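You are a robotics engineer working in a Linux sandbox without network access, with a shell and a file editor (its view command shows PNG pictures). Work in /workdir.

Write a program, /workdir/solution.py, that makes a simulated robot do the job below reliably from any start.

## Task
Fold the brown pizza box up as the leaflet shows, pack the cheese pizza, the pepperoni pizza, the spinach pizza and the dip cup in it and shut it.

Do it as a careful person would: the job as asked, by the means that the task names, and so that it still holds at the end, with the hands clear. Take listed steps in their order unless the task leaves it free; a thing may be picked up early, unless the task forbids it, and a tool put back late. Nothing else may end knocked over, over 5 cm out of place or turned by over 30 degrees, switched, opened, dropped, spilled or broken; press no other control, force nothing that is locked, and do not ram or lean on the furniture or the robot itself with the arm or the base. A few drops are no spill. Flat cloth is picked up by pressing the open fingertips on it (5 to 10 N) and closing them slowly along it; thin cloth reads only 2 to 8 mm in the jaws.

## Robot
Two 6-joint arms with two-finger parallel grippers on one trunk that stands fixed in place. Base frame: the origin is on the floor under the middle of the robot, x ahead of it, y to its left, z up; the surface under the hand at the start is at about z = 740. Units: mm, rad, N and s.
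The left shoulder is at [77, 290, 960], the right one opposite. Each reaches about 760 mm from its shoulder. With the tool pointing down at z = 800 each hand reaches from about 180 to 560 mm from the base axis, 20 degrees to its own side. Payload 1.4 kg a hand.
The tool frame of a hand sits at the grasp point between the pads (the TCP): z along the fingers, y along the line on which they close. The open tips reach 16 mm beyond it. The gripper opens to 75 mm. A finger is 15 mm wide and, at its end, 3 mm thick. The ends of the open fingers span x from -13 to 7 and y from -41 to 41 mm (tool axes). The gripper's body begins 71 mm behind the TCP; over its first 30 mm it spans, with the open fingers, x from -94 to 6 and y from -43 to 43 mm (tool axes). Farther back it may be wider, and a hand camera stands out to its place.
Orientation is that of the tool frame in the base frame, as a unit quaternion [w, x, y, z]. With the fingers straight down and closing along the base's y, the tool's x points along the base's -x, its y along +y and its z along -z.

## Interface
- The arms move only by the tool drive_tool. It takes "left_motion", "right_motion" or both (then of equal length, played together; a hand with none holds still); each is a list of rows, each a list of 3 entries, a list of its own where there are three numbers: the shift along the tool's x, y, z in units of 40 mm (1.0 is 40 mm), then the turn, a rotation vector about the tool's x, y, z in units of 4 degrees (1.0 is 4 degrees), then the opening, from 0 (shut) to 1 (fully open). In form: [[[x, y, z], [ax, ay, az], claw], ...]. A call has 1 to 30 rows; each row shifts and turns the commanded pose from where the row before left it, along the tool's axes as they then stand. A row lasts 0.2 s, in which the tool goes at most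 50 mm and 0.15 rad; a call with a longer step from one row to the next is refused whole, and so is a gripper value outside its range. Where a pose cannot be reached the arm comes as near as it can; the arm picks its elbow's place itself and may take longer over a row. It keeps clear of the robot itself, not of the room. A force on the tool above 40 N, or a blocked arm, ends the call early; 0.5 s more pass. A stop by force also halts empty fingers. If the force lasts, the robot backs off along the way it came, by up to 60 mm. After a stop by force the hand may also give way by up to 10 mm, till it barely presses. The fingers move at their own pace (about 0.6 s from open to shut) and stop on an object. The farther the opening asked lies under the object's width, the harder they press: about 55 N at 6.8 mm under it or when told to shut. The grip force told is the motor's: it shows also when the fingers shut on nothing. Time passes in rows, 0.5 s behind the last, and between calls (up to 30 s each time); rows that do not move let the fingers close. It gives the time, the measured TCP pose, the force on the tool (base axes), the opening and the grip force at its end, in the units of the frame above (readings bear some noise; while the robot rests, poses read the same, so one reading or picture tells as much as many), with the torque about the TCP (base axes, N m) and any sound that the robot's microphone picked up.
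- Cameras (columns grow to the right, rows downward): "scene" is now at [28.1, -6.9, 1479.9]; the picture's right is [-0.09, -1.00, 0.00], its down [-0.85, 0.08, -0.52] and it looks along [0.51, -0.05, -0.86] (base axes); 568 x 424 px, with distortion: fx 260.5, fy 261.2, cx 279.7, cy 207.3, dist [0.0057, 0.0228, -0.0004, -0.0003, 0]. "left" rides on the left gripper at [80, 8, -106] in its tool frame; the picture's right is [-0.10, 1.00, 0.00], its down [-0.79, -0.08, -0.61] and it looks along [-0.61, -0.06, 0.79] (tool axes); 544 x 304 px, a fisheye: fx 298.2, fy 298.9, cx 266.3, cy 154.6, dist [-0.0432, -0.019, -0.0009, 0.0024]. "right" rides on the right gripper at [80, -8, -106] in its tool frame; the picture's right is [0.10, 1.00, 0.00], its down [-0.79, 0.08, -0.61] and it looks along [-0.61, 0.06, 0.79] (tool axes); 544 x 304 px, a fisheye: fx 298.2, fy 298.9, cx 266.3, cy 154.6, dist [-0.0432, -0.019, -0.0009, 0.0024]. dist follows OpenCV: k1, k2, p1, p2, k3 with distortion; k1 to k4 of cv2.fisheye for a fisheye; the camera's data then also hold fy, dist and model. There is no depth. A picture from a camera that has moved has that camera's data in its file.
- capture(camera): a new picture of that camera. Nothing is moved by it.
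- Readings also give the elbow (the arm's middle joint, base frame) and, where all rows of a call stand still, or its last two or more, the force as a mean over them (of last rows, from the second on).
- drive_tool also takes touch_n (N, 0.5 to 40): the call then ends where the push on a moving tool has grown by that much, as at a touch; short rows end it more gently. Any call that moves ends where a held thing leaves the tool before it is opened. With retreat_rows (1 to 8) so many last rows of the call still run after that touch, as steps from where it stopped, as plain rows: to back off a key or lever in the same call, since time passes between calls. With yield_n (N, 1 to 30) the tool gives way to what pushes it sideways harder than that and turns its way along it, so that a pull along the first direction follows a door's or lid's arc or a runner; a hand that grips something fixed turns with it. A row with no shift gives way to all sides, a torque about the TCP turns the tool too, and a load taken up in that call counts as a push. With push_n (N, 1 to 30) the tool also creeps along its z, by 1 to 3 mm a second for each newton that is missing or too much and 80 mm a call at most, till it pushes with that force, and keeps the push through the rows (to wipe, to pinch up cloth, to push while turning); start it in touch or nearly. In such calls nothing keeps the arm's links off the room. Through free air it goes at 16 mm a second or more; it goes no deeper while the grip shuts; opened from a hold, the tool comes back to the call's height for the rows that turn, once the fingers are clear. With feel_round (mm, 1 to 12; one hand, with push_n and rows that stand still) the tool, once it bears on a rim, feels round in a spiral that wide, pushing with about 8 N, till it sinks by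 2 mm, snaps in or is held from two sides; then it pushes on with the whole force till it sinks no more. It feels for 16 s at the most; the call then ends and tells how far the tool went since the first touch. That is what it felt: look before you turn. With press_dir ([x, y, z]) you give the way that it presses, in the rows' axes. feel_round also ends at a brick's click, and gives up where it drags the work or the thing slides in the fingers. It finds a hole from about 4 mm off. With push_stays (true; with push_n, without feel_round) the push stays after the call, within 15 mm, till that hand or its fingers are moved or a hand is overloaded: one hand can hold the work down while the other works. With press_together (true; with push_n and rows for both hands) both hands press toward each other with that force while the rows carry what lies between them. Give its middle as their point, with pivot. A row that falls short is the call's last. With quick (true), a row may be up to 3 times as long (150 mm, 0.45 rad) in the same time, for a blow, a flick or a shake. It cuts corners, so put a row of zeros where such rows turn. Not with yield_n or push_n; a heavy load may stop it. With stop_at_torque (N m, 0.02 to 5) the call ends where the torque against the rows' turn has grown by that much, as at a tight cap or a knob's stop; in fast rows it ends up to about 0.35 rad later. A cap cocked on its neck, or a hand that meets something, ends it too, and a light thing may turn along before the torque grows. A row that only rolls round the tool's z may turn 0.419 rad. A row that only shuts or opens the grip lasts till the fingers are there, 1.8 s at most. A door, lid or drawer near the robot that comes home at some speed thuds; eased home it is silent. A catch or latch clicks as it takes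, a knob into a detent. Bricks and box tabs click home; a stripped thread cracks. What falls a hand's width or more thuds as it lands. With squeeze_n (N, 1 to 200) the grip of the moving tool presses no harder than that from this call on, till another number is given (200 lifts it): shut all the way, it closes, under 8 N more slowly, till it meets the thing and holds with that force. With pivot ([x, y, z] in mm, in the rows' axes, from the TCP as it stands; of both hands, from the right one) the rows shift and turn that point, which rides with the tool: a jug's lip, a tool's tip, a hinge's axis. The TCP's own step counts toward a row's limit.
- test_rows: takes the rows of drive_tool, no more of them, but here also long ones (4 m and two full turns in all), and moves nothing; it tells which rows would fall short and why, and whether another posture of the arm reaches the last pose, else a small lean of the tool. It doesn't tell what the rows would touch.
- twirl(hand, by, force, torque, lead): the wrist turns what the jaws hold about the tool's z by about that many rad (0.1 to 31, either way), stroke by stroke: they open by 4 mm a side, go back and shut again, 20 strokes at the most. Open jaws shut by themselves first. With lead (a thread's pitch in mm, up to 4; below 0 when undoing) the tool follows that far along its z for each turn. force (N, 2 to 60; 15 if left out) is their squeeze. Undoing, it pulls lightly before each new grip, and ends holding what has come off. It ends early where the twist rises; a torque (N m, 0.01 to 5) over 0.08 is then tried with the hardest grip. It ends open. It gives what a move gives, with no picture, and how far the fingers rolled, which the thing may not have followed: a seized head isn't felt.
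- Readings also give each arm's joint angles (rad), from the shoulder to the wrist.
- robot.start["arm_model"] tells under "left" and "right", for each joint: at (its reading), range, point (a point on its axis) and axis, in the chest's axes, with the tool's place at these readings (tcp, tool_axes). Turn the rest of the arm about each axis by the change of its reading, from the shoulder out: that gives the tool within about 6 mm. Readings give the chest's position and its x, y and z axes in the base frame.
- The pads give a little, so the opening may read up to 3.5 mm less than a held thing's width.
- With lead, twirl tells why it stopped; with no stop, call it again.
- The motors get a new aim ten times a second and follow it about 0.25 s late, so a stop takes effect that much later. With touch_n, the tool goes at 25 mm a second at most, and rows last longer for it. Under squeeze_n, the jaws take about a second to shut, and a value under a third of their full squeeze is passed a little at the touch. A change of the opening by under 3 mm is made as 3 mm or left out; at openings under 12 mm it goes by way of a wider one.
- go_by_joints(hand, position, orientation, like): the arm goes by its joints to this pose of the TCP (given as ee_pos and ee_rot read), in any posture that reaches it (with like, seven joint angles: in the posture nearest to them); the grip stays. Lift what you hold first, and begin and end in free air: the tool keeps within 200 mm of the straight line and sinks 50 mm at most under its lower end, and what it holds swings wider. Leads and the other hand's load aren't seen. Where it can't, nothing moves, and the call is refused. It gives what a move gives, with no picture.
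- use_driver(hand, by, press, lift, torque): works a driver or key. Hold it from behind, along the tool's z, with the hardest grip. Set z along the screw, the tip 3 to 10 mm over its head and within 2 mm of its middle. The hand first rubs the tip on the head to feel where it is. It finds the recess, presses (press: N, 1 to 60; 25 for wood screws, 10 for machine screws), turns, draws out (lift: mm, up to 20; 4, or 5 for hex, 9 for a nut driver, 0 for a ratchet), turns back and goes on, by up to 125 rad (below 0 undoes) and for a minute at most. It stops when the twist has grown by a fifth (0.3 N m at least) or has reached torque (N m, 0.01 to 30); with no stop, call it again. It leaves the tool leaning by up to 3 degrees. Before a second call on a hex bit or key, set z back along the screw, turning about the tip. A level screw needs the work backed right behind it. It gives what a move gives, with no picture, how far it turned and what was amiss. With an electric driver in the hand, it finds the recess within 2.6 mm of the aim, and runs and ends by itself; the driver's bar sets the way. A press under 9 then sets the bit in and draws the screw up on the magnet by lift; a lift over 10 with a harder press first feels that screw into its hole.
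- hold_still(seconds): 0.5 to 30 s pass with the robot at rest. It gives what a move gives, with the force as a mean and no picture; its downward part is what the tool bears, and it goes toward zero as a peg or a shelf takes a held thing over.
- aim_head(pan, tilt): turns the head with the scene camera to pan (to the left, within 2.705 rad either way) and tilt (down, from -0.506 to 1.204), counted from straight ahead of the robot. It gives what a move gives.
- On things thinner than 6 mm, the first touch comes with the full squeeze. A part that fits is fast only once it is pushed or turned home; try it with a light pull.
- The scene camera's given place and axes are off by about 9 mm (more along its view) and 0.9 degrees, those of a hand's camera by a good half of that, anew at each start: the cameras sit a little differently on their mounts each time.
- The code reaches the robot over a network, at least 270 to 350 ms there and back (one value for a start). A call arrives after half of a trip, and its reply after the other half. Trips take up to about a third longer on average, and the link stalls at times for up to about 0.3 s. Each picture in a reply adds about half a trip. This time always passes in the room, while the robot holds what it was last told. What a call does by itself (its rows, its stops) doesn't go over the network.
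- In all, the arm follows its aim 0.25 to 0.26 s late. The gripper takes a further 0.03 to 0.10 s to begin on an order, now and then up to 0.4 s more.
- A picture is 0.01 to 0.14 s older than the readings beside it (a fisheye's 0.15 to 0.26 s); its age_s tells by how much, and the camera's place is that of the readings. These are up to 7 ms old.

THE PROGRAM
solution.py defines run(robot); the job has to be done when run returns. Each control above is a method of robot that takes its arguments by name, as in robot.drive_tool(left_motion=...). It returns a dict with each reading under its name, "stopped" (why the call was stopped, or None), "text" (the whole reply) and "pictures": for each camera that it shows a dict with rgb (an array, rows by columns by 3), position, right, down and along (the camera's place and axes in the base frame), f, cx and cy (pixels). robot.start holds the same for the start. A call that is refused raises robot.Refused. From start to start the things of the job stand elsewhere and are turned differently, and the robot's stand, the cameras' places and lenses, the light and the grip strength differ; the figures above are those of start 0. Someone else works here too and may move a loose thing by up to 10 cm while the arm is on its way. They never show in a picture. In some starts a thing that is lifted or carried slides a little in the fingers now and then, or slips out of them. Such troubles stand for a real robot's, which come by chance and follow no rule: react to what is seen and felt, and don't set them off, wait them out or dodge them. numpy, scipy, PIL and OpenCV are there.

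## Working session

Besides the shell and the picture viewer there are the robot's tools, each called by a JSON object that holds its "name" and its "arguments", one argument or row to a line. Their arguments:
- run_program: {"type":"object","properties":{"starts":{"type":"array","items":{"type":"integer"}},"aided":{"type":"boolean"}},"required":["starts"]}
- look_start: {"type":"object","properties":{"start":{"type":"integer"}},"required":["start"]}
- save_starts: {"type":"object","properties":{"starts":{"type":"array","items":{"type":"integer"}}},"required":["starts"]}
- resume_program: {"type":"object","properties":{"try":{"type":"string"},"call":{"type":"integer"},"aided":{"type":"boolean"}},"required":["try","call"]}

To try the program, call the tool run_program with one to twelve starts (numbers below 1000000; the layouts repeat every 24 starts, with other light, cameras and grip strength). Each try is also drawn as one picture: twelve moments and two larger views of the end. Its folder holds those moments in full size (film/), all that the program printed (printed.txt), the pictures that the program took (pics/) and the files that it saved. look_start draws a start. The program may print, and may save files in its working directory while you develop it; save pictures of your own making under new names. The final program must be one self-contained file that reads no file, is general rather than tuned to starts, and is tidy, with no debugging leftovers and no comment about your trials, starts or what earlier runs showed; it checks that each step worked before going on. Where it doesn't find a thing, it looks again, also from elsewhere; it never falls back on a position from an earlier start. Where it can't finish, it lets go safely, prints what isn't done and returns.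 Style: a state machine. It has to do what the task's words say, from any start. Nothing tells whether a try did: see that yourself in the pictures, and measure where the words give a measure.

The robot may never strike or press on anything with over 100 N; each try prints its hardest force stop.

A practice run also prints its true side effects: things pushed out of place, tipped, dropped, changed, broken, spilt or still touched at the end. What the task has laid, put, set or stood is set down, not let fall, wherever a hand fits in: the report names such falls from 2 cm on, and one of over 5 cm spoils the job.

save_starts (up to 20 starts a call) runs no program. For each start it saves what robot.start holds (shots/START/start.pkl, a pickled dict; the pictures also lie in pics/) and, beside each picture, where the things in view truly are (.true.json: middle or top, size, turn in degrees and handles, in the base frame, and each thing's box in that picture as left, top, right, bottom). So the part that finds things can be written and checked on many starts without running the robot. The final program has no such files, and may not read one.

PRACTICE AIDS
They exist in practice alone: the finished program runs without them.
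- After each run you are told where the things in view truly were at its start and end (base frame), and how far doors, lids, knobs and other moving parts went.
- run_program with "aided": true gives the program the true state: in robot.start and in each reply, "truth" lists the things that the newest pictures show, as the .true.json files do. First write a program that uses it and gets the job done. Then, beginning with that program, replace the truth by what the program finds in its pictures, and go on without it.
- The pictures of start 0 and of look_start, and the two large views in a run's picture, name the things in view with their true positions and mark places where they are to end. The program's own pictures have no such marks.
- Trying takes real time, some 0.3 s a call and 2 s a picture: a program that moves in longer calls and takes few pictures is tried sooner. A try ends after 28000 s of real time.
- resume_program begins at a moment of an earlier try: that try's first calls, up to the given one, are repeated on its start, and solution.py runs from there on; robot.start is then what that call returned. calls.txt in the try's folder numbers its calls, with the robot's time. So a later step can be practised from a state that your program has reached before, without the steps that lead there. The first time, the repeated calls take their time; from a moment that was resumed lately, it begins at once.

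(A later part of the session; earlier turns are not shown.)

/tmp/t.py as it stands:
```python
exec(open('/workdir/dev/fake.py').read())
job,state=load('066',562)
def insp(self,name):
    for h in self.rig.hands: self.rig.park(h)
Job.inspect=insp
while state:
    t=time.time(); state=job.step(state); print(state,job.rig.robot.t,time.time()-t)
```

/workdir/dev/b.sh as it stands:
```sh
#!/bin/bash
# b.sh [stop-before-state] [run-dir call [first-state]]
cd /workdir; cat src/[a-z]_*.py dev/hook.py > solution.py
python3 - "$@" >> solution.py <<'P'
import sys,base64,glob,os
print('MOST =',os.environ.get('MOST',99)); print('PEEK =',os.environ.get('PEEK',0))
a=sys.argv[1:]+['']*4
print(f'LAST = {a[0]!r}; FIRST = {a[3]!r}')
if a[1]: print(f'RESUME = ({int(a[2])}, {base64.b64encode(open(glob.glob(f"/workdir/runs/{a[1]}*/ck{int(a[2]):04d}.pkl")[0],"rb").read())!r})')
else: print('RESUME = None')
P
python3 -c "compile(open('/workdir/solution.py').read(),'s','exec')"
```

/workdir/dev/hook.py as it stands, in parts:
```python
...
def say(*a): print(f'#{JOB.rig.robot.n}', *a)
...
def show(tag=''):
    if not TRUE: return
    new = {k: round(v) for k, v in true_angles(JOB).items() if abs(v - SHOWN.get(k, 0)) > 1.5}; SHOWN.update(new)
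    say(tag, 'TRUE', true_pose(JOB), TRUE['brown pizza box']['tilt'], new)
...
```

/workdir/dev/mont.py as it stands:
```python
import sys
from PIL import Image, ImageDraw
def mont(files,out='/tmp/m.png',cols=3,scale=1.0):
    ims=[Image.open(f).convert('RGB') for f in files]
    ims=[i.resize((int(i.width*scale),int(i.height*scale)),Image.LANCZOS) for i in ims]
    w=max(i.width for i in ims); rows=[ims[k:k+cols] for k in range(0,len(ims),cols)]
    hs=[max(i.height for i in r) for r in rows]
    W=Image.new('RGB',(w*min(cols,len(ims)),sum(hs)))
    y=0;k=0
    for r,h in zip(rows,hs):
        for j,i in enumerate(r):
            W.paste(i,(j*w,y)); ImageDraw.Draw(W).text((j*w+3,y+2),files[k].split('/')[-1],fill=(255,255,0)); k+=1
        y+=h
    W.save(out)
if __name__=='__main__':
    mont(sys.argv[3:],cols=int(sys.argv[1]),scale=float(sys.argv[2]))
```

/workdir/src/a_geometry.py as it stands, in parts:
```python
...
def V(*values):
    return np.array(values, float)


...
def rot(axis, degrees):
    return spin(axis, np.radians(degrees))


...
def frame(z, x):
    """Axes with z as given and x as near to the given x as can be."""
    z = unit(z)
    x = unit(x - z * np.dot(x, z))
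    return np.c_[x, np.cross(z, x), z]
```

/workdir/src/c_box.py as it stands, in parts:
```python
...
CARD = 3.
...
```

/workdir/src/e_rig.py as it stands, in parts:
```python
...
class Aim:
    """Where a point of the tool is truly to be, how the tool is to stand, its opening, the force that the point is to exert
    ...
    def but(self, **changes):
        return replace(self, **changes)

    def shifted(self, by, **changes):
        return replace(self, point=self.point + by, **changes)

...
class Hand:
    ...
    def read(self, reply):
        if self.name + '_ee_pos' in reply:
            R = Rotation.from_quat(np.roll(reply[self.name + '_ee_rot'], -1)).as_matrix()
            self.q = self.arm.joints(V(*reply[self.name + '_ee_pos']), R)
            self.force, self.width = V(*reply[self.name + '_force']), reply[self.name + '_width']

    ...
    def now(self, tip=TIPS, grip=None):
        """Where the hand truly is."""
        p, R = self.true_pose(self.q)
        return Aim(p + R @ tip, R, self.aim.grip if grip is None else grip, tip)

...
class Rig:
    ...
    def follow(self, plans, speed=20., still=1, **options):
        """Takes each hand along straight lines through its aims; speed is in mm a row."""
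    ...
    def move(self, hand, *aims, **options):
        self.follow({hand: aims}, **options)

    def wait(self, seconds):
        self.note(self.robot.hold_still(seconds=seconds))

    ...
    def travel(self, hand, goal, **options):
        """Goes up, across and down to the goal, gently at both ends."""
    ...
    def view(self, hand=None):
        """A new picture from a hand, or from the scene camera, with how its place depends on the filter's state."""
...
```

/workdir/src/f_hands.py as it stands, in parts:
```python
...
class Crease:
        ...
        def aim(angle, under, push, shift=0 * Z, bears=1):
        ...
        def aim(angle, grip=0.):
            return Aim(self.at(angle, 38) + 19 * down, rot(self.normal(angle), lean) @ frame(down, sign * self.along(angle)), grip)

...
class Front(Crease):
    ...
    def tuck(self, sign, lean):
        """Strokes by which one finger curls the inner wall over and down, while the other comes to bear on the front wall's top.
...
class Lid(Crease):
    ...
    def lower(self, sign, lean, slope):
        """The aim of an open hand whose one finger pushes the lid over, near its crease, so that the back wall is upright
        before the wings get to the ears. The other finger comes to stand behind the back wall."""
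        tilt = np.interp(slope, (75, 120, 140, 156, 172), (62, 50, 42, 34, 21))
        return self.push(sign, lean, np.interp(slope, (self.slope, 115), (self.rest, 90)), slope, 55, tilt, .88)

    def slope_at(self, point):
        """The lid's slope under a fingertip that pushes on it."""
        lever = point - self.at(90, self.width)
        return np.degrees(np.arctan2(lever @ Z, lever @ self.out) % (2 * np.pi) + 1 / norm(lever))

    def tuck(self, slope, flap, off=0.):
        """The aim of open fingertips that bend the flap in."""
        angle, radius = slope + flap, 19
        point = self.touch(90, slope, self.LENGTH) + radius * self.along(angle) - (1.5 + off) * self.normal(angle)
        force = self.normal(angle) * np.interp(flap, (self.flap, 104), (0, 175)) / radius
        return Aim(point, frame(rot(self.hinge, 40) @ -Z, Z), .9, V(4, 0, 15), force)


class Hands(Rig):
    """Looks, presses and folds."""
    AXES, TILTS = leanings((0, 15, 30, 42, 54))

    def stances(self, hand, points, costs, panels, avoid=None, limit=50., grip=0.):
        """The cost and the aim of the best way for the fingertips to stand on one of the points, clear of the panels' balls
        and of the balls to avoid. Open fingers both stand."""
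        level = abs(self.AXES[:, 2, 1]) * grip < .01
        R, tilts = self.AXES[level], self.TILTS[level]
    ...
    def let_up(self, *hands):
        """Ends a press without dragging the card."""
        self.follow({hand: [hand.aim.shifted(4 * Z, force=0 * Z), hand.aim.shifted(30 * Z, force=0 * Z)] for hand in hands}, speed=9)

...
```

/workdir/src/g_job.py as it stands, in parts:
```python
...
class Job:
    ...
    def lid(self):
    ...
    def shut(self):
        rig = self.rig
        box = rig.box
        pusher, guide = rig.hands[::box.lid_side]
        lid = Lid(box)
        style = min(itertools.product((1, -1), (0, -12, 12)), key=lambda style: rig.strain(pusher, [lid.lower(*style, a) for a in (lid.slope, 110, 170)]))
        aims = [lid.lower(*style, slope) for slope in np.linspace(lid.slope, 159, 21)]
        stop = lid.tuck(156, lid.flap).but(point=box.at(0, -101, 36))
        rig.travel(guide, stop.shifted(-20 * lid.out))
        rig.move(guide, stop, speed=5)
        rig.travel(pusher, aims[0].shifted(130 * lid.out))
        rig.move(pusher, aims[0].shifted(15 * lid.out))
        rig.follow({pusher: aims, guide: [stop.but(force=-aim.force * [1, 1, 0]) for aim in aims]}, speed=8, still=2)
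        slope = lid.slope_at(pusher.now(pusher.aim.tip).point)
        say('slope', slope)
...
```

```bash
cd /workdir; ls runs | tail -8; for r in 065 066 067; do echo == $r; tail -25 runs/${r}_start4/printed.txt | cut -c1-220; done; tail -22 runs/066_start4/detail.txt | cut -c1-230
```

```text
060_start4
061_start4
062_start4
063_start4
064_start4
065_start4
066_start4
067_start4
== 065
#546 stroke TRUE [400. -88.   1.] 0 {}
#549 stroke TRUE [400. -88.   1.] 0 {'near front ear': 90, 'near back ear': 89, 'lid': 2}
#552 stroke TRUE [400. -88.   1.] 0 {}
#554 stroke TRUE [401. -93.   1.] 0 {'lid': 26}
#557 stroke TRUE [401. -93.   1.] 0 {'lid': 46}
#559 stroke TRUE [401. -92.   1.] 0 {'back wall': 76}
#566 rest TRUE [401. -92.   1.] 0 {'lid': 22, 'far back ear': 85}
#570 rest TRUE [401. -92.   1.] 0 {'back wall': 35}
#572 == next shut t=1481.6
#572 0.0 0.0 [[-0.01, 1.0, -0.01], [0.62, 0.02, 0.79], [0.79, -0.0, -0.62]] [[-0.97, -0.01, 0.26], [-0.23, 0.47, -0.85], [-0.12, -0.88, -0.46]]
#577 stroke TRUE [401. -92.   1.] 0 {}
#579 stroke TRUE [401. -91.   0.] 0 {'back wall': 68, 'lid': 31, 'far back ear': 88}
#581 stroke TRUE [401. -91.   0.] 0 {'back wall': 84, 'lid': 36}
#583 stroke TRUE [402. -90.   0.] 0 {'back wall': 90, 'lid': 38, 'far back ear': 90}
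#585 stroke TRUE [402. -90.   0.] 0 {'lid': 53}
#587 stroke TRUE [402. -91.   0.] 0 {'lid': 68}
#589 stroke TRUE [402. -91.   0.] 0 {'lid': 78}
#591 stroke TRUE [402. -91.   0.] 0 {'lid': 88}
#593 press TRUE [402. -90.   0.] 0 {'lid': 91}
#595 press TRUE [401. -90.   0.] 0 {}
#597 press TRUE [401. -90.   0.] 0 {}
#601 let go TRUE [402. -91.   0.] 0 {'lid': 82}
#603 let go TRUE [402. -91.   0.] 0 {}
#606 end TRUE [425. -71.  -7.] 0 {}
#606 == next None t=1551.5
== 066
#533 stroke TRUE [400. -88.   1.] 0 {'flap': 64}
#536 stroke TRUE [400. -88.   1.] 0 {'back wall': 30, 'lid': 27}
#539 stroke TRUE [400. -88.   1.] 0 {'flap': 62, 'near front ear': 90}
#542 stroke TRUE [400. -88.   1.] 0 {'flap': 68, 'lid': 8}
#544 stroke TRUE [400. -88.   1.] 0 {'flap': 62, 'lid': 18}
#547 stroke TRUE [400. -88.   1.] 0 {'lid': 27}
#549 stroke TRUE [400. -88.   1.] 0 {'back wall': 90}
#556 rest TRUE [400. -89.   1.] 0 {'back wall': 41, 'far back ear': 86}
#560 rest TRUE [400. -89.   1.] 0 {'lid': 11}
#562 == next shut t=1480.6
#562 0.0 0.0 [[-0.01, 1.0, -0.01], [0.77, 0.02, 0.64], [0.64, 0.0, -0.77]] [[-0.97, -0.01, 0.26], [-0.23, 0.47, -0.85], [-0.12, -0.88, -0.46]]
#568 stroke TRUE [399. -87.   0.] 0 {'back wall': 90, 'lid': 25, 'far back ear': 90}
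#570 stroke TRUE [401. -87.   0.] 0 {'lid': 62}
#572 beside TRUE [401. -87.   0.] 0 {}
#574 tuck TRUE [401. -83.   0.] 0 {'flap': 71, 'lid': 67}
#576 tuck TRUE [401. -83.   0.] 0 {'flap': 104}
#578 tuck TRUE [400. -92.   0.] 0 {'flap': 63, 'lid': 62}
#580 tuck TRUE [400. -92.   0.] 0 {}
#582 free TRUE [400. -93.   0.] 0 {}
#585 press TRUE [402. -88.   0.] 0 {'flap': 92, 'back wall': 85, 'lid': 70}
#589 let go TRUE [402. -89.   1.] 0 {'back wall': 74, 'lid': 52, 'far back ear': 88}
#592 rest TRUE [ 383. -105.    6.] 0 {'flap': 66, 'back wall': 76, 'lid': 57}
#596 rest TRUE [ 385. -104.    6.] 0 {'lid': 40, 'far back ear': 86}
#598 end TRUE [ 385. -104.    6.] 0 {}
#598 == next None t=1565.4
== 067
#568 slope 155.7420926333912
#570 beside TRUE [401. -87.   0.] 0 {'flap': 62, 'wall top': 82, 'front wall': 90, 'inner wall': 97, 'near wing': 102, 'near back ear': 90, 'back wall': 90, 'lid': 66, 'far back ear': 90, 'far wing': 103}
#572 tuck TRUE [400. -85.   0.] 0 {'flap': 65, 'far front ear': 90, 'lid': 70}
#574 tuck TRUE [400. -84.   0.] 0 {'back wall': 86, 'lid': 78}
#576 tuck TRUE [401. -83.   0.] 0 {'flap': 62, 'lid': 85}
#578 tuck TRUE [401. -83.   0.] 0 {'flap': 47, 'lid': 88}
#580 free TRUE [401. -83.   0.] 0 {'flap': 51}
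#583 press TRUE [401. -82.   0.] 0 {'flap': -27, 'wall top': 85, 'inner wall': 94, 'lid': 93}
#587 let go TRUE [402. -80.   0.] 0 {'flap': -6, 'lid': 85}
#590 rest TRUE [402. -80.   0.] 0 {'near side': 89, 'far side': 90}
#594 rest TRUE [402. -80.   0.] 0 {'flap': -4, 'back wall': 84, 'lid': 69}
#596 end TRUE [402. -81.   1.] 0 {}
#596 == next None t=1562.8
#564 shut r aim [   0. -101.   36.] off [-5.7 -1.2 -3.7] f [0. 0. 0.] load [-0.9  0.3  1.8] F [ 3.  -2.3 -2.9] w 68.0 
#567 shut l aim [  0.   76.3 100.3] off [-2.5 -3.1  3.4] f [-0.  -2.8 -1.3] load [-0.2  2.4 -0.3] F [ 1.3  1.5 -2.5] w 66.0 
#567 shut r aim [   0. -101.   36.] off [-1.5  0.5 -0.1] f [0.  2.8 0. ] load [-0.4  1.   1.7] F [-1.8 -0.8  1.5] w 68.0 
#569 shut l aim [ 0.  47.2 73.5] off [-2.2 -3.4  4. ] f [-0.  -1.5 -3.5] load [ 1.7 -1.9 -5.4] F [-3.9  2.9  4.2] w 66.1 
#569 shut r aim [   0. -101.   36.] off [-4.8  0.4 -2.1] f [0.  1.5 0. ] load [-0.9  0.1  1.9] F [ 2.6 -2.1 -1. ] w 68.0 
#571 shut r aim [   0.  -101.   124.9] off [-3.6 -0.3 -1.1] f [0. 0. 0.] load [-0.   0.7  0.1] F [ 3.3 -2.2 -1. ] w 68.0 
#573 shut r aim [  0.  -86.8  99.3] off [-3.7  0.3  1.5] f [-0.   2.9 -1.8] load [ 1.2  2.5 -1.3] F [-0.3 -2.1  3.3] w 68.0 
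#573 shut l aim [ 0.  47.2 73.5] off [-2.6 -1.2  0.1] f [ 0.  -2.9 -3.5] load [0.3 0.6 0.6] F [ 2.  -0.7  1.1] w 66.1 
#575 shut r aim [  0.  -78.3  89.1] off [-3.7  3.2  2.7] f [-0.   8.  -0.4] load [0.3 3.3 1.7] F [ 0.2 -4.7  1.8] w 68.0 
#575 shut l aim [ 0.  47.2 73.5] off [-3.3 -1.8  0.6] f [ 0.  -8.  -3.5] load [ 0.3 -3.6  1.3] F [-1.2  5.1  1.2] w 66.3 
#577 shut r aim [  0.  -84.2  64.4] off [-3.6  7.7  7.4] f [ 0.   7.7 -0. ] load [-0.5 -0.4  0.8] F [-3.5  0.9  0.8] w 68.0 
#577 shut l aim [ 0.  47.2 73.5] off [-3.4 -8.4  5.7] f [-0.  -7.7 -3.5] load [0.2 1.2 2.1] F [ 1.2 -1.   0.9] w 66.0 
#579 shut r aim [  0.  -86.3  55. ] off [-3.3  8.4  7.8] f [ 0.   6.9 -0.1] load [-1.4 -3.   1.8] F [-1.5  1.   1.9] w 68.0 
#579 shut l aim [ 0.  47.2 73.5] off [-3.3 -8.6  6. ] f [-0.  -6.9 -3.5] load [0.2 1.7 1.5] F [-2.8  2.1  1.5] w 66.0 
#581 shut r aim [   0.  -111.3   59. ] off [-1.1  1.4  2.7] f [0. 0. 0.] load [-0.3  0.2 -1.4] F [-3.9  3.4  1.7] w 68.0 
#581 shut l aim [ 0.  47.2 73.5] off [-1.  -5.4  5.5] f [0. 0. 0.] load [ 0.9  2.  -0.8] F [ 0.6 -1.4  1. ] w 66.1 
#583 shut r aim [ -0. -62. 105.] off [-5.6 -5.8 -3.4] f [0. 0. 0.] load [ 1.5  4.5 -1.5] F [ 1.1 -3.8 -3. ] w 68.0 
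#584 shut r aim [ -0. -62.  50.] off [-8.8 -7.3 -4.2] f [  0.   0. -10.] load [ 2.1  3.5 -8.8] F [-2.3 -2.5 10.9] w 67.8 
#586 shut l aim [  0.   67.2 113.5] off [ 2.9 -1.9 -0.7] f [0. 0. 0.] load [-1.5  4.2  4.4] F [ 0.1 -0.5 -2.5] w 66.0 
#588 let_up r aim [ -0. -62.  80.] off [-2.1 -1.5 -2.4] f [0. 0. 0.] load [-0.  -0.7  2.5] F [ 1.  -0.1 -2.6] w 68.0 
#591 look_from l aim [-34.5  46.4 122.1] off [-1.4 -3.7  1.1] f [0. 0. 0.] load [ 2.   0.4 -0.6] F [ 1.3  0.4 -0.6] w 75.0 
#595 look_from r aim [  7.3 -20.7 135.3] off [-1.3 -1.9 -2.5] f [0. 0. 0.] load [-0.1  1.9 -1.3] F [ 0.8 -1.7 -2.9] w 75.0 
```

```bash
cd /workdir; python3 - <<'P'
import re
f='src/f_hands.py'; s=open(f).read()
a=s.index("    def tuck(self, slope, flap, off=0.):"); b=s.index("class Hands(Rig)")
s=s[:a]+'''    def guide(self, before, height, push=0.):
        """The aim of open fingers whose sides make a steep ramp for the flap's edge, so far before the lid's crease and so high."""
        point = self.foot - before * self.out + (height - CARD / 2) * Z
        return Aim(point, frame(rot(self.hinge, 17) @ -Z, Z), .9, V(6, 0, 15), push * self.out)


'''+s[b:]
open(f,'w').write(s)
f='src/g_job.py'; s=open(f).read()
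a=s.index("        aims = [lid.lower(*style, slope) for slope in np.linspace(lid.slope, 159, 21)]")
s=s[:a]+'''        aims = [lid.lower(*style, slope) for slope in np.linspace(lid.slope, 165, 23)]
        stop = lid.guide(197, 36)
        rig.travel(guide, lid.guide(220, 36))
        rig.move(guide, stop, speed=5)
        rig.travel(pusher, aims[0].shifted(130 * lid.out))
        rig.move(pusher, aims[0].shifted(15 * lid.out))
        rig.follow({pusher: aims, guide: [stop.but(force=-aim.force * [1, 1, 0]) for aim in aims]}, speed=8, still=2)
        slope = lambda: lid.slope_at(pusher.now(pusher.aim.tip).point)
        say('slope', slope())
        rig.move(guide, lid.guide(212, 36), lid.guide(215, 57), speed=6, still=2)
        rig.view(guide); show('beside')
        for way in ([(204, 56, 0, 165, 0), (192, 56, 3, 165, 0)], [(180, 56, 6, 165, 0)], [(180, 53, 6, 169, 5)], [(182, 52, 5, 173, 9)]):
            part = [lid.guide(*row[:3]) for row in way]
            backing = [lid.lower(*style, row[3]) for row in way]
            rig.follow({guide: part, pusher: [back.but(force=(back.force[2] - row[4]) * Z - aim.force) for aim, back, row in zip(part, backing, way)]}, speed=4, still=2)
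            rig.view(guide); show('tuck'); say('slope', slope())
        held = pusher.aim
        rig.follow({guide: [guide.aim.shifted(4 * Z, force=0 * Z), guide.aim.shifted(4 * Z - 25 * lid.out, force=0 * Z)], pusher: [held.but(force=held.force[2] * Z)] * 2}, speed=6)
        rig.view(guide); show('free'); say('slope', slope())
        top = lid.guide(160, 50)
        rig.move(guide, guide.aim.shifted(45 * Z), top.shifted(45 * Z), speed=12)
        rig.move(guide, top.shifted(10 * Z, force=-4 * Z), top.but(force=-12 * Z), speed=5, still=3)
        rig.view(guide); show('press')
        rig.wait(20)
        rig.move(pusher, held.shifted(4 * Z, force=0 * Z), held.shifted(20 * lid.out + 40 * Z, force=0 * Z), speed=8)
        rig.view(guide); show('one')
        rig.let_up(guide)
        rig.view(guide); show('let go')
        rig.wait(20)
        rig.view(guide); show('later')
        rig.view(); show('later')
'''
open(f,'w').write(s)
P
python3 /tmp/t.py; dev/b.sh "" 066 562
```

```text
slope 163.9584880935973
slope 163.9584880935973
slope 163.9584880935973
slope 167.9584880935974
slope 171.95848809359737
slope 171.95848809359737
None 86.0 0.4185056686401367
```

{"name": "resume_program", "arguments": {
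  "try": "066_start4",
  "call": 562,
  "aided": true
}}

```text
start 4: the program ran to its end; ended at 1575 s after 29 calls; force stops 0; side effects: pizza box flap is still touched; picture: runs/068_start4/film.png
truly, at the start (base frame, mm): brown pizza box middle [466.0, -72.0, 741.0], turned 5.0 degrees; cheese pizza middle [469.0, 381.0, 760.0], turned -53.0 degrees; brown pizza box inside top [466.0, -70.0, 743.0], turned 5.0 degrees; pepperoni pizza middle [594.0, -483.0, 760.0], turned 113.0 degrees; spinach pizza middle [548.0, 441.0, 760.0], turned 27.0 degrees; dip cup middle [498.0, -454.0, 762.0], turned 73.0 degrees; brown pizza box left front ear middle [362.0, -204.0, 741.0], turned to -0.0 degrees (shut 90.0, open 0.0); brown pizza box left side middle [351.0, -82.0, 741.0], turned to 0.0 degrees (shut 90.0, open 0.0); brown pizza box front wall middle [477.0, -192.0, 741.0], turned to -0.0 degrees (shut 90.0, open 0.0); brown pizza box wall top middle [479.0, -219.0, 741.0], turned to -0.0 degrees (shut 90.0, open 0.0); brown pizza box inner wall middle [482.0, -246.0, 741.0], turned to 0.0 degrees (shut 90.0, open 0.0); brown pizza box left back ear middle [340.0, 37.0, 741.0], turned to 0.0 degrees (shut 90.0, open 0.0); brown pizza box right front ear middle [592.0, -183.0, 741.0], turned to -0.0 degrees (shut 90.0, open 0.0); brown pizza box back wall middle [454.0, 49.0, 741.0], turned to -0.0 degrees (shut 90.0, open 0.0); brown pizza box right side middle [581.0, -61.0, 741.0], turned to 0.0 degrees (shut 90.0, open 0.0); brown pizza box lid flap middle [433.0, 274.0, 741.0], turned to 0.0 degrees (shut 90.0, open 0.0)
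truly, at the end (base frame, mm): brown pizza box middle [396.0, -77.0, 742.0], turned 1.0 degrees; cheese pizza middle [469.0, 381.0, 760.0], turned -53.0 degrees; pepperoni pizza middle [594.0, -483.0, 760.0], turned 113.0 degrees; spinach pizza middle [548.0, 441.0, 760.0], turned 27.0 degrees; dip cup middle [498.0, -454.0, 762.0], turned 73.0 degrees; brown pizza box lid flap middle [397.0, -175.0, 824.0], turned to -25.7 degrees (shut 90.0, open 0.0); brown pizza box wall top middle [397.0, -170.0, 790.0], turned to 87.6 degrees (shut 90.0, open 0.0); brown pizza box inner wall middle [396.0, -166.0, 766.0], turned to 91.5 degrees (shut 90.0, open 0.0); brown pizza box back wall middle [395.0, 21.0, 766.0], turned to 86.8 degrees (shut 90.0, open 0.0); brown pizza box lid middle [396.0, -68.0, 801.0], turned to 85.7 degrees (shut 90.0, open 0.0); brown pizza box left back ear middle [330.0, 16.0, 766.0], turned to 89.4 degrees (shut 90.0, open 0.0); brown pizza box right lid wing middle [479.0, -73.0, 784.0], turned to 102.3 degrees (shut 90.0, open 0.0); brown pizza box left lid wing middle [312.0, -75.0, 783.0], turned to 101.1 degrees (shut 90.0, open 0.0); brown pizza box right side middle [487.0, -76.0, 766.0], turned to 89.5 degrees (shut 90.0, open 0.0); brown pizza box left side middle [304.0, -78.0, 766.0], turned to 89.4 degrees (shut 90.0, open 0.0); serving board middle [546.0, -468.0, 746.0], turned 73.0 degrees
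truly, parts that move: brown pizza box left front ear turns from 90 (shut) to 0 (open) degrees: -0 at the start, -0 to -0 on the way, -0 at the end; brown pizza box left side turns from 90 (shut) to 0 (open) degrees: 0 at the start, 0 to 89.4 on the way, 89.4 at the end; brown pizza box front wall turns from 90 (shut) to 0 (open) degrees: -0 at the start, -0 to 90.5 on the way, 89.4 at the end; brown pizza box wall top turns from 90 (shut) to 0 (open) degrees: -0 at the start, -0 to 87.6 on the way, 87.6 at the end; brown pizza box inner wall turns from 90 (shut) to 0 (open) degrees: 0 at the start, 0 to 97 on the way, 91.5 at the end; brown pizza box left back ear turns from 90 (shut) to 0 (open) degrees: 0 at the start, 0 to 93.2 on the way, 89.4 at the end; brown pizza box right front ear turns from 90 (shut) to 0 (open) degrees: -0 at the start, -0 to -0 on the way, -0 at the end; brown pizza box back wall turns from 90 (shut) to 0 (open) degrees: -0 at the start, -0 to 90.7 on the way, 86.8 at the end
#568 slope 160.97975431564583
#570 beside TRUE [402. -89.   0.] 0 {'flap': 62, 'wall top': 82, 'front wall': 90, 'inner wall': 97, 'near wing': 102, 'near back ear': 90, 'back wall': 90, 'lid': 70, 'far back ear': 90, 'far wing': 103}
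#572 tuck TRUE [402. -89.   0.] 0 {'flap': 74}
#572 slope 161.23989074789097
#574 tuck TRUE [402. -91.   0.] 0 {'flap': 90, 'lid': 68}
#574 slope 160.34689365317433
#576 tuck TRUE [402. -91.   0.] 0 {}
#576 slope 162.13049179825128
#578 tuck TRUE [402. -91.   0.] 0 {'near back ear': 93, 'far back ear': 93}
#578 slope 163.91406454100868
#580 free TRUE [402. -91.   0.] 0 {'flap': 29, 'near back ear': 89, 'back wall': 86, 'lid': 82, 'far back ear': 89}
#580 slope 171.43247559381786
#583 press TRUE [395. -77.   1.] 0 {'flap': -31, 'wall top': 84, 'inner wall': 95, 'near side': 89, 'lid': 93}
#586 one TRUE [395. -77.   0.] 0 {'wall top': 88, 'inner wall': 92}
#588 let go TRUE [396. -77.   1.] 0 {'flap': -26, 'lid': 86}
#590 later TRUE [396. -77.   1.] 0 {}
#591 later TRUE [396. -77.   1.] 0 {'far side': 90}
#591 == next None t=1573.5
```

```bash
cd /workdir; cut -c1-200 runs/068_start4/detail.txt; ls runs/068_start4/pics runs/068_start4/film; python3 dev/mont.py 3 1 $(ls runs/068_start4/pics/*right.png | tail -10 | head -9)
```

```text
#564 shut r aim [   0.  -100.4   36. ] off [-3.4 -1.2 -0.2] f [0. 0. 0.] load [ 0.1 -0.1  1.5] F [-3.6 -0.4  1.3] w 68.0 
#566 shut l aim [  0.  183.4  74.7] off [-3.5 -1.6  1.8] f [0. 0. 0.] load [3.3 1.3 1.6] F [ 2.5  0.7 -2.2] w 66.0 
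#568 shut l aim [ 0.  44.  65.5] off [-1.1 -4.6  4.6] f [ 0.  -1.  -3.8] load [ 0.8  0.3 -4.6] F [-3.3  2.5  3.1] w 66.1 
#568 shut r aim [   0.  -100.4   36. ] off [-3.8 -1.7 -1.4] f [-0.  1.  0.] load [-0.   1.9  0. ] F [-4.5 -1.4  0.7] w 68.0 
#569 shut r aim [   0.  -118.4   57. ] off [-2.7 -0.4 -3.9] f [0. 0. 0.] load [-0.9 -1.5  3.3] F [-0.2  1.4 -3.5] w 68.0 
#571 shut r aim [  0.  -95.4  56. ] off [-5.6 -0.2 -2.4] f [0. 3. 0.] load [0.3 1.7 2.7] F [ 3.5 -2.1 -3.1] w 68.0 
#571 shut l aim [ 0.  44.  65.5] off [-1.9 -3.2  3.9] f [-0.  -3.  -3.8] load [ 1.6 -3.8 -6.6] F [0.6 1.4 7.2] w 66.0 
#573 shut r aim [  0.  -83.4  56. ] off [-5.9 -3.2 -3. ] f [0. 6. 0.] load [ 0.8  7.8 -0.3] F [-2.3 -7.1  0.1] w 68.0 
#573 shut l aim [ 0.  44.  65.5] off [-2.3 -5.6  5.7] f [-0.  -6.  -3.8] load [ 1.7 -5.2 -5.4] F [0.6 7.2 6.1] w 65.8 
#575 shut r aim [  0.  -83.4  53. ] off [-6.3 -2.6 -0.4] f [0. 6. 0.] load [ 1.4  7.9 -1.1] F [-1.7 -8.1  4.7] w 68.0 
#575 shut l aim [ 0.  43.  61.8] off [-2.9 -4.2  7.2] f [-0.  -6.  -8.9] load [  3.  -10.7 -18.5] F [-2.1 12.2 13.8] w 65.8 
#577 shut r aim [  0.  -85.4  52. ] off [-5.9 -1.5  0.4] f [-0.  5.  0.] load [ 1.   6.1 -0.6] F [-0.3 -6.   4.8] w 68.0 
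#577 shut l aim [-0.  42.3 58. ] off [-3.8 -3.7  9.1] f [  0.  -5. -13.] load [  4.  -13.  -28.2] F [-0.7 14.3 22.7] w 65.8 
#579 shut r aim [   0.  -110.4   56. ] off [-5.8 -7.3 -4.9] f [0. 0. 0.] load [1.  2.6 3.1] F [ 2.7 -2.  -1.9] w 68.0 
#579 shut l aim [-0.  42.3 58. ] off [-3.5 -0.3  0.6] f [  0.   0. -13.] load [  1.5  -1.9 -17. ] F [ 1.1  1.5 11.1] w 66.3 
#581 shut r aim [  0.  -63.4  95. ] off [-3.7 -1.8 -0.3] f [0. 0. 0.] load [ 0.4  0.9 -0.2] F [-2.1 -1.5  0.9] w 68.0 
#582 shut r aim [  0.  -63.4  50. ] off [-7.3 -1.1  0.5] f [  0.   0. -12.] load [  0.9   2.1 -15.6] F [-0.9 -0.8 15.5] w 68.0 
#585 shut l aim [-0.  62.3 98. ] off [ 2.3 -2.2 -0.3] f [0. 0. 0.] load [-1.1  3.   4.6] F [ 4.7 -3.9 -2.2] w 66.0 
#587 let_up r aim [  0.  -63.4  80. ] off [-2.4  1.1 -1.5] f [0. 0. 0.] load [-0.8 -1.3  0.6] F [ 1.6 -0.3 -3.3] w 68.0 
runs/068_start4/film:
00_1481s.png
01_1481s.png
02_1481s.png
03_1481s.png
04_1481s.png
05_1573s.png
06_1573s.png
07_1574s.png
08_1574s.png
09_1574s.png
10_1575s.png
11_1575s.png

runs/068_start4/pics:
639_scene.json
639_scene.png
647_right.json
647_right.png
649_right.json
649_right.png
651_right.json
651_right.png
653_right.json
653_right.png
655_right.json
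655_right.png
657_right.json
657_right.png
660_right.json
660_right.png
663_right.json
663_right.png
665_right.json
665_right.png
668_right.json
668_right.png
669_scene.json
669_scene.png
```

View /tmp/m.png

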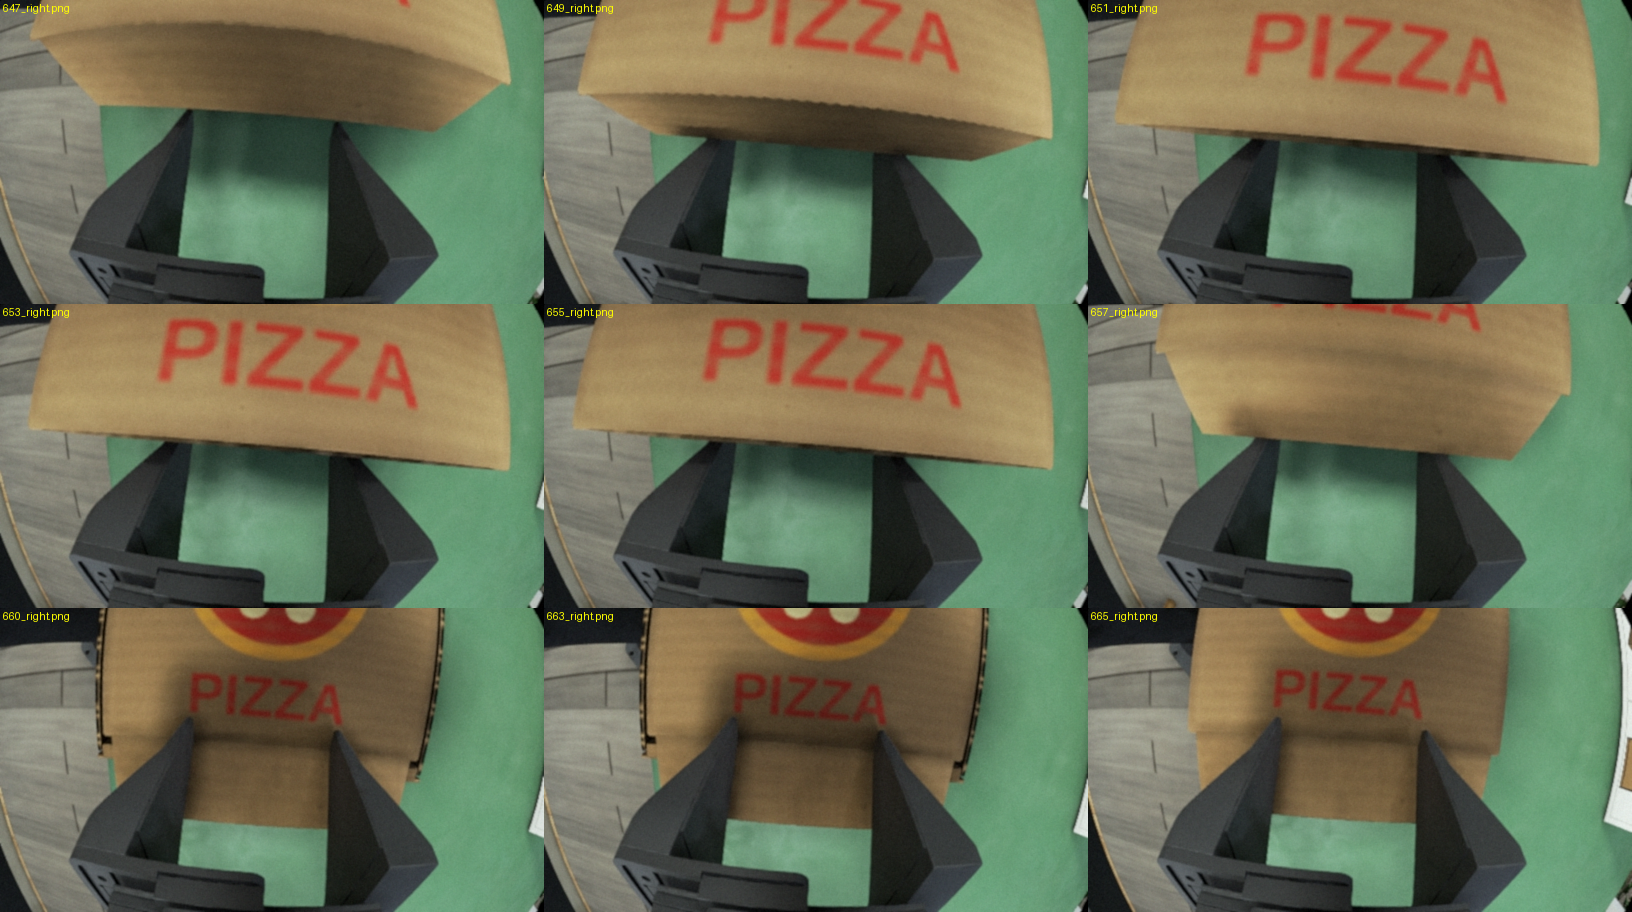

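```bash
cd /workdir; python3 - <<'P'
f='src/f_hands.py'; s=open(f).read()
s=s.replace("def guide(self, before, height, push=0.):","def guide(self, before, height, push=0., tilt=-1.):").replace("frame(rot(self.hinge, 17) @ -Z, Z), .9","frame(rot(self.hinge, tilt) @ -Z, self.out), .9")
open(f,'w').write(s)
f='src/g_job.py'; s=open(f).read()
a=s.index("        stop = lid.guide(197, 36)"); b=s.index("        held = pusher.aim")
s=s[:a]+'''        stop = lid.guide(197, 36, 0, 20)
        rig.travel(guide, lid.guide(220, 36, 0, 20))
        rig.move(guide, stop, speed=5)
        rig.travel(pusher, aims[0].shifted(130 * lid.out))
        rig.move(pusher, aims[0].shifted(15 * lid.out))
        rig.follow({pusher: aims, guide: [stop.but(force=-aim.force * [1, 1, 0]) for aim in aims]}, speed=8, still=2)
        slope = lambda: lid.slope_at(pusher.now(pusher.aim.tip).point)
        for _ in range(4):
            say('slope', slope())
            if slope() > 163.5: break
            rig.move(pusher, pusher.aim.shifted(-(165.5 - slope()) * .8 * Z), speed=3, still=2)
        rig.move(guide, lid.guide(212, 36, 0, 20), lid.guide(218, 57), speed=6, still=2)
        rig.view(guide); show('beside')
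        held = pusher.aim
        for way in ([(204, 57, 0), (192, 57, 3)], [(178, 57, 6)]):
            part = [lid.guide(*row) for row in way]
            rig.follow({guide: part, pusher: [held.but(force=held.force[2] * Z - aim.force) for aim in part]}, speed=4, still=2)
            rig.view(guide); show('tuck'); say('slope', slope())
        for extra in (5, 10, 14, 18):
            aim, back = lid.guide(180, 53, 6), lid.lower(*style, 173)
            rig.follow({guide: [aim], pusher: [back.but(force=(back.force[2] - extra) * Z - aim.force)]}, speed=3, still=2)
            rig.view(guide); show('down'); say('slope', slope())
            if slope() > 171.5: break
'''+s[b:]
open(f,'w').write(s)
P
python3 /tmp/t.py; dev/b.sh "" 066 562
```

```text
slope 163.9584880935973
slope 163.9584880935973
slope 163.9584880935973
slope 171.95848809359737
slope 171.95848809359737
None 84.75 0.42368340492248535
```

{"name": "resume_program", "arguments": {
  "try": "066_start4",
  "call": 562,
  "aided": true
}}

```text
start 4: the program ran to its end; ended at 1581 s after 34 calls; force stops 0; side effects: none; picture: runs/069_start4/film.png
truly, at the start (base frame, mm): brown pizza box middle [466.0, -72.0, 741.0], turned 5.0 degrees; cheese pizza middle [469.0, 381.0, 760.0], turned -53.0 degrees; brown pizza box inside top [466.0, -70.0, 743.0], turned 5.0 degrees; pepperoni pizza middle [594.0, -483.0, 760.0], turned 113.0 degrees; spinach pizza middle [548.0, 441.0, 760.0], turned 27.0 degrees; dip cup middle [498.0, -454.0, 762.0], turned 73.0 degrees; brown pizza box left front ear middle [362.0, -204.0, 741.0], turned to -0.0 degrees (shut 90.0, open 0.0); brown pizza box left side middle [351.0, -82.0, 741.0], turned to 0.0 degrees (shut 90.0, open 0.0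); brown pizza box front wall middle [477.0, -192.0, 741.0], turned to -0.0 degrees (shut 90.0, open 0.0); brown pizza box wall top middle [479.0, -219.0, 741.0], turned to -0.0 degrees (shut 90.0, open 0.0); brown pizza box inner wall middle [482.0, -246.0, 741.0], turned to 0.0 degrees (shut 90.0, open 0.0); brown pizza box left back ear middle [340.0, 37.0, 741.0], turned to 0.0 degrees (shut 90.0, open 0.0); brown pizza box right front ear middle [592.0, -183.0, 741.0], turned to -0.0 degrees (shut 90.0, open 0.0); brown pizza box back wall middle [454.0, 49.0, 741.0], turned to -0.0 degrees (shut 90.0, open 0.0); brown pizza box right side middle [581.0, -61.0, 741.0], turned to 0.0 degrees (shut 90.0, open 0.0); brown pizza box lid flap middle [433.0, 274.0, 741.0], turned to 0.0 degrees (shut 90.0, open 0.0)
truly, at the end (base frame, mm): brown pizza box middle [396.0, -81.0, 742.0], turned 0.0 degrees; cheese pizza middle [469.0, 381.0, 760.0], turned -53.0 degrees; brown pizza box inside top [396.0, -79.0, 743.0], turned 0.0 degrees; pepperoni pizza middle [594.0, -483.0, 760.0], turned 113.0 degrees; spinach pizza middle [548.0, 441.0, 760.0], turned 27.0 degrees; dip cup middle [498.0, -454.0, 762.0], turned 73.0 degrees; brown pizza box wall top middle [397.0, -174.0, 790.0], turned to 82.7 degrees (shut 90.0, open 0.0); brown pizza box inner wall middle [397.0, -171.0, 767.0], turned to 96.7 degrees (shut 90.0, open 0.0); brown pizza box lid flap middle [396.0, -166.0, 763.0], turned to 84.9 degrees (shut 90.0, open 0.0); brown pizza box front wall middle [397.0, -178.0, 766.0], turned to 89.5 degrees (shut 90.0, open 0.0); brown pizza box back wall middle [396.0, 17.0, 766.0], turned to 87.6 degrees (shut 90.0, open 0.0); brown pizza box lid middle [396.0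, -74.0, 786.0], turned to 94.5 degrees (shut 90.0, open 0.0); brown pizza box left back ear middle [331.0, 12.0, 766.0], turned to 89.4 degrees (shut 90.0, open 0.0); brown pizza box right lid wing middle [479.0, -76.0, 768.0], turned to 103.0 degrees (shut 90.0, open 0.0); brown pizza box right side middle [488.0, -80.0, 766.0], turned to 89.6 degrees (shut 90.0, open 0.0); brown pizza box left lid wing middle [313.0, -77.0, 768.0], turned to 101.9 degrees (shut 90.0, open 0.0)
truly, parts that move: brown pizza box left front ear turns from 90 (shut) to 0 (open) degrees: -0 at the start, -0 to -0 on the way, -0 at the end; brown pizza box left side turns from 90 (shut) to 0 (open) degrees: 0 at the start, 0 to 89.6 on the way, 89.6 at the end; brown pizza box front wall turns from 90 (shut) to 0 (open) degrees: -0 at the start, -0 to 89.5 on the way, 89.5 at the end; brown pizza box wall top turns from 90 (shut) to 0 (open) degrees: -0 at the start, -0 to 82.7 on the way, 82.7 at the end; brown pizza box inner wall turns from 90 (shut) to 0 (open) degrees: 0 at the start, 0 to 97 on the way, 96.7 at the end; brown pizza box left back ear turns from 90 (shut) to 0 (open) degrees: 0 at the start, 0 to 90.1 on the way, 89.4 at the end; brown pizza box right front ear turns from 90 (shut) to 0 (open) degrees: -0 at the start, -0 to -0 on the way, -0 at the end; brown pizza box back wall turns from 90 (shut) to 0 (open) degrees: -0 at the start, -0 to 90.5 on the way, 87.6 at the end
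#568 slope 161.15859479788637
#569 slope 164.35538041830557
#571 beside TRUE [402. -88.   0.] 0 {'flap': 62, 'wall top': 82, 'front wall': 90, 'inner wall': 97, 'near wing': 102, 'near side': 89, 'near back ear': 90, 'back wall': 90, 'lid': 74, 'far back ear': 90}
#573 tuck TRUE [402. -88.   0.] 0 {'flap': 82}
#573 slope 164.49910366597553
#575 tuck TRUE [402. -90.   0.] 0 {'flap': 107, 'lid': 72}
#575 slope 163.42632859503823
#577 down TRUE [402. -90.   0.] 0 {'flap': 105}
#577 slope 166.44145519073277
#579 down TRUE [402. -90.   0.] 0 {}
#579 slope 167.5951784551606
#581 down TRUE [402. -90.   0.] 0 {'lid': 74}
#581 slope 168.75611111723845
#583 down TRUE [402. -90.   0.] 0 {'flap': 103}
#583 slope 170.32740761185357
#585 free TRUE [396. -81.   0.] 0 {'flap': 85, 'back wall': 88, 'lid': 94}
#585 slope 186.61420905230568
#588 press TRUE [396. -81.   0.] 0 {}
#591 one TRUE [396. -81.   0.] 0 {}
#593 let go TRUE [396. -81.   0.] 0 {'far wing': 103}
#595 later TRUE [396. -81.   0.] 0 {'far side': 90}
#596 later TRUE [396. -81.   0.] 0 {}
#596 == next None t=1579.8
```

```bash
cd /workdir; cut -c1-200 runs/069_start4/detail.txt; python3 dev/mont.py 3 1 $(ls runs/069_start4/pics/*right.png | tail -12 | sed -n '1p;3p;7p;8p;9p;12p')
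```

```text
#564 shut r aim [   0.  -100.4   36. ] off [-5.3 -1.1 -1.4] f [0. 0. 0.] load [ 0.1  1.1 -0.7] F [ 4.1 -1.1 -2.3] w 68.0 
#566 shut l aim [  0.  183.4  74.7] off [-3.8 -1.7  1.3] f [0. 0. 0.] load [2.8 2.6 2.2] F [ 1.2  0.8 -0.4] w 66.0 
#568 shut l aim [ 0.  44.  65.5] off [-1.4 -4.2  4.3] f [ 0.  -1.  -3.8] load [ 1.6 -1.3 -6. ] F [-3.1  2.8  3.1] w 66.1 
#568 shut r aim [   0.  -100.4   36. ] off [-3.6 -0.1 -0.6] f [-0.  1.  0.] load [-0.2  0.9  0.3] F [-3.6 -0.8  0.5] w 68.0 
#569 shut l aim [ 0. 44. 62.] off [-2.  -3.5  4.1] f [ 0.  -1.  -3.8] load [ 2.  -1.6 -5.7] F [-1.6  1.5  3.2] w 66.1 
#570 shut r aim [   0.  -121.4   57. ] off [-2.6  1.1 -1.8] f [0. 0. 0.] load [-0.4 -1.8  4.9] F [ 1.9 -0.3 -1.9] w 68.0 
#572 shut r aim [  0.  -95.4  57. ] off [-3.  -3.8 -0.9] f [0. 3. 0.] load [-0.1  3.9  2.2] F [-1.6 -3.9 -2.9] w 68.0 
#572 shut l aim [ 0. 44. 62.] off [-3.6 -3.2  3.8] f [-0.  -3.  -3.8] load [ 2.2 -4.2 -7. ] F [0.4 4.  7.6] w 66.0 
#574 shut r aim [  0.  -81.4  57. ] off [-2.2 -1.7 -0.5] f [0. 6. 0.] load [0.  6.5 0.3] F [-4.8 -8.7  0. ] w 68.0 
#574 shut l aim [ 0. 44. 62.] off [-3.6 -6.   5.8] f [-0.  -6.  -3.8] load [ 2.  -4.8 -5.2] F [1.9 4.7 5.4] w 65.8 
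#576 shut r aim [  0.  -83.4  53. ] off [-2.4 -2.1 -0.2] f [0. 6. 0.] load [0.3 6.2 2.9] F [-0.7 -6.3  0.1] w 68.0 
#576 shut l aim [-0.  42.3 58. ] off [-4.2 -4.8  6.6] f [-0. -6. -9.] load [  2.7  -8.7 -16.7] F [-3.  10.  13.7] w 65.8 
#578 shut r aim [  0.  -83.4  53. ] off [-2.3 -2.4 -0.9] f [0. 6. 0.] load [0.  6.  4.3] F [ 0.6 -5.6 -1.2] w 68.0 
#578 shut l aim [-0.  42.3 58. ] off [-4.8 -4.2  5.2] f [ -0.  -6. -14.] load [  2.9  -8.5 -20.2] F [-2.  10.1 17.6] w 66.0 
#580 shut r aim [  0.  -83.4  53. ] off [-2.4 -3.3 -1.2] f [0. 6. 0.] load [-0.   6.3  4.3] F [-0.  -6.  -2.2] w 68.0 
#580 shut l aim [-0.  42.3 58. ] off [-5.6 -4.2  4. ] f [ -0.  -6. -18.] load [  2.4  -7.  -22. ] F [-1.3  9.2 18.7] w 66.1 
#582 shut r aim [  0.  -83.4  53. ] off [-2.6 -3.8 -1.4] f [0. 6. 0.] load [0.2 6.6 4.2] F [-0.5 -6.9 -2.4] w 67.8 
#582 shut l aim [-0.  42.3 58. ] off [-6.3 -3.4  2.2] f [ -0.  -6. -22.] load [  1.9  -6.2 -24.9] F [ 1.7  6.5 22.6] w 66.1 
#584 shut r aim [   0.  -108.4   57. ] off [-3.  -0.6 -1.8] f [0. 0. 0.] load [-0.  -1.1  5.1] F [ 3.7  1.8 -1.9] w 68.0 
#584 shut l aim [-0.  42.3 58. ] off [-12.3  10.6 -12.8] f [  0.   0. -22.] load [  0.5   1.2 -15.8] F [ 1.3 -0.4 10.4] w 66.5 
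#586 shut r aim [  0.  -63.4  95. ] off [-3.2 -0.9 -0.1] f [0. 0. 0.] load [ 0.1 -0.3  1.4] F [-5.  -1.8 -0.7] w 68.0 
#587 shut r aim [  0.  -63.4  50. ] off [-9.5 -6.3 -5.7] f [  0.   0. -12.] load [ 0.7 -0.7 -0.6] F [ 0.5 -0.   2.8] w 68.0 
#590 shut l aim [-0.  62.3 98. ] off [ 1.7 -2.9 -0.6] f [0. 0. 0.] load [-1.   4.1  6.6] F [ 4.  -2.8 -2.1] w 66.0 
#592 let_up r aim [  0.  -63.4  80. ] off [-1.1 -1.4 -2.4] f [0. 0. 0.] load [-0.3 -0.8  5.6] F [ 0.7  0.1 -2.7] w 68.0 
```

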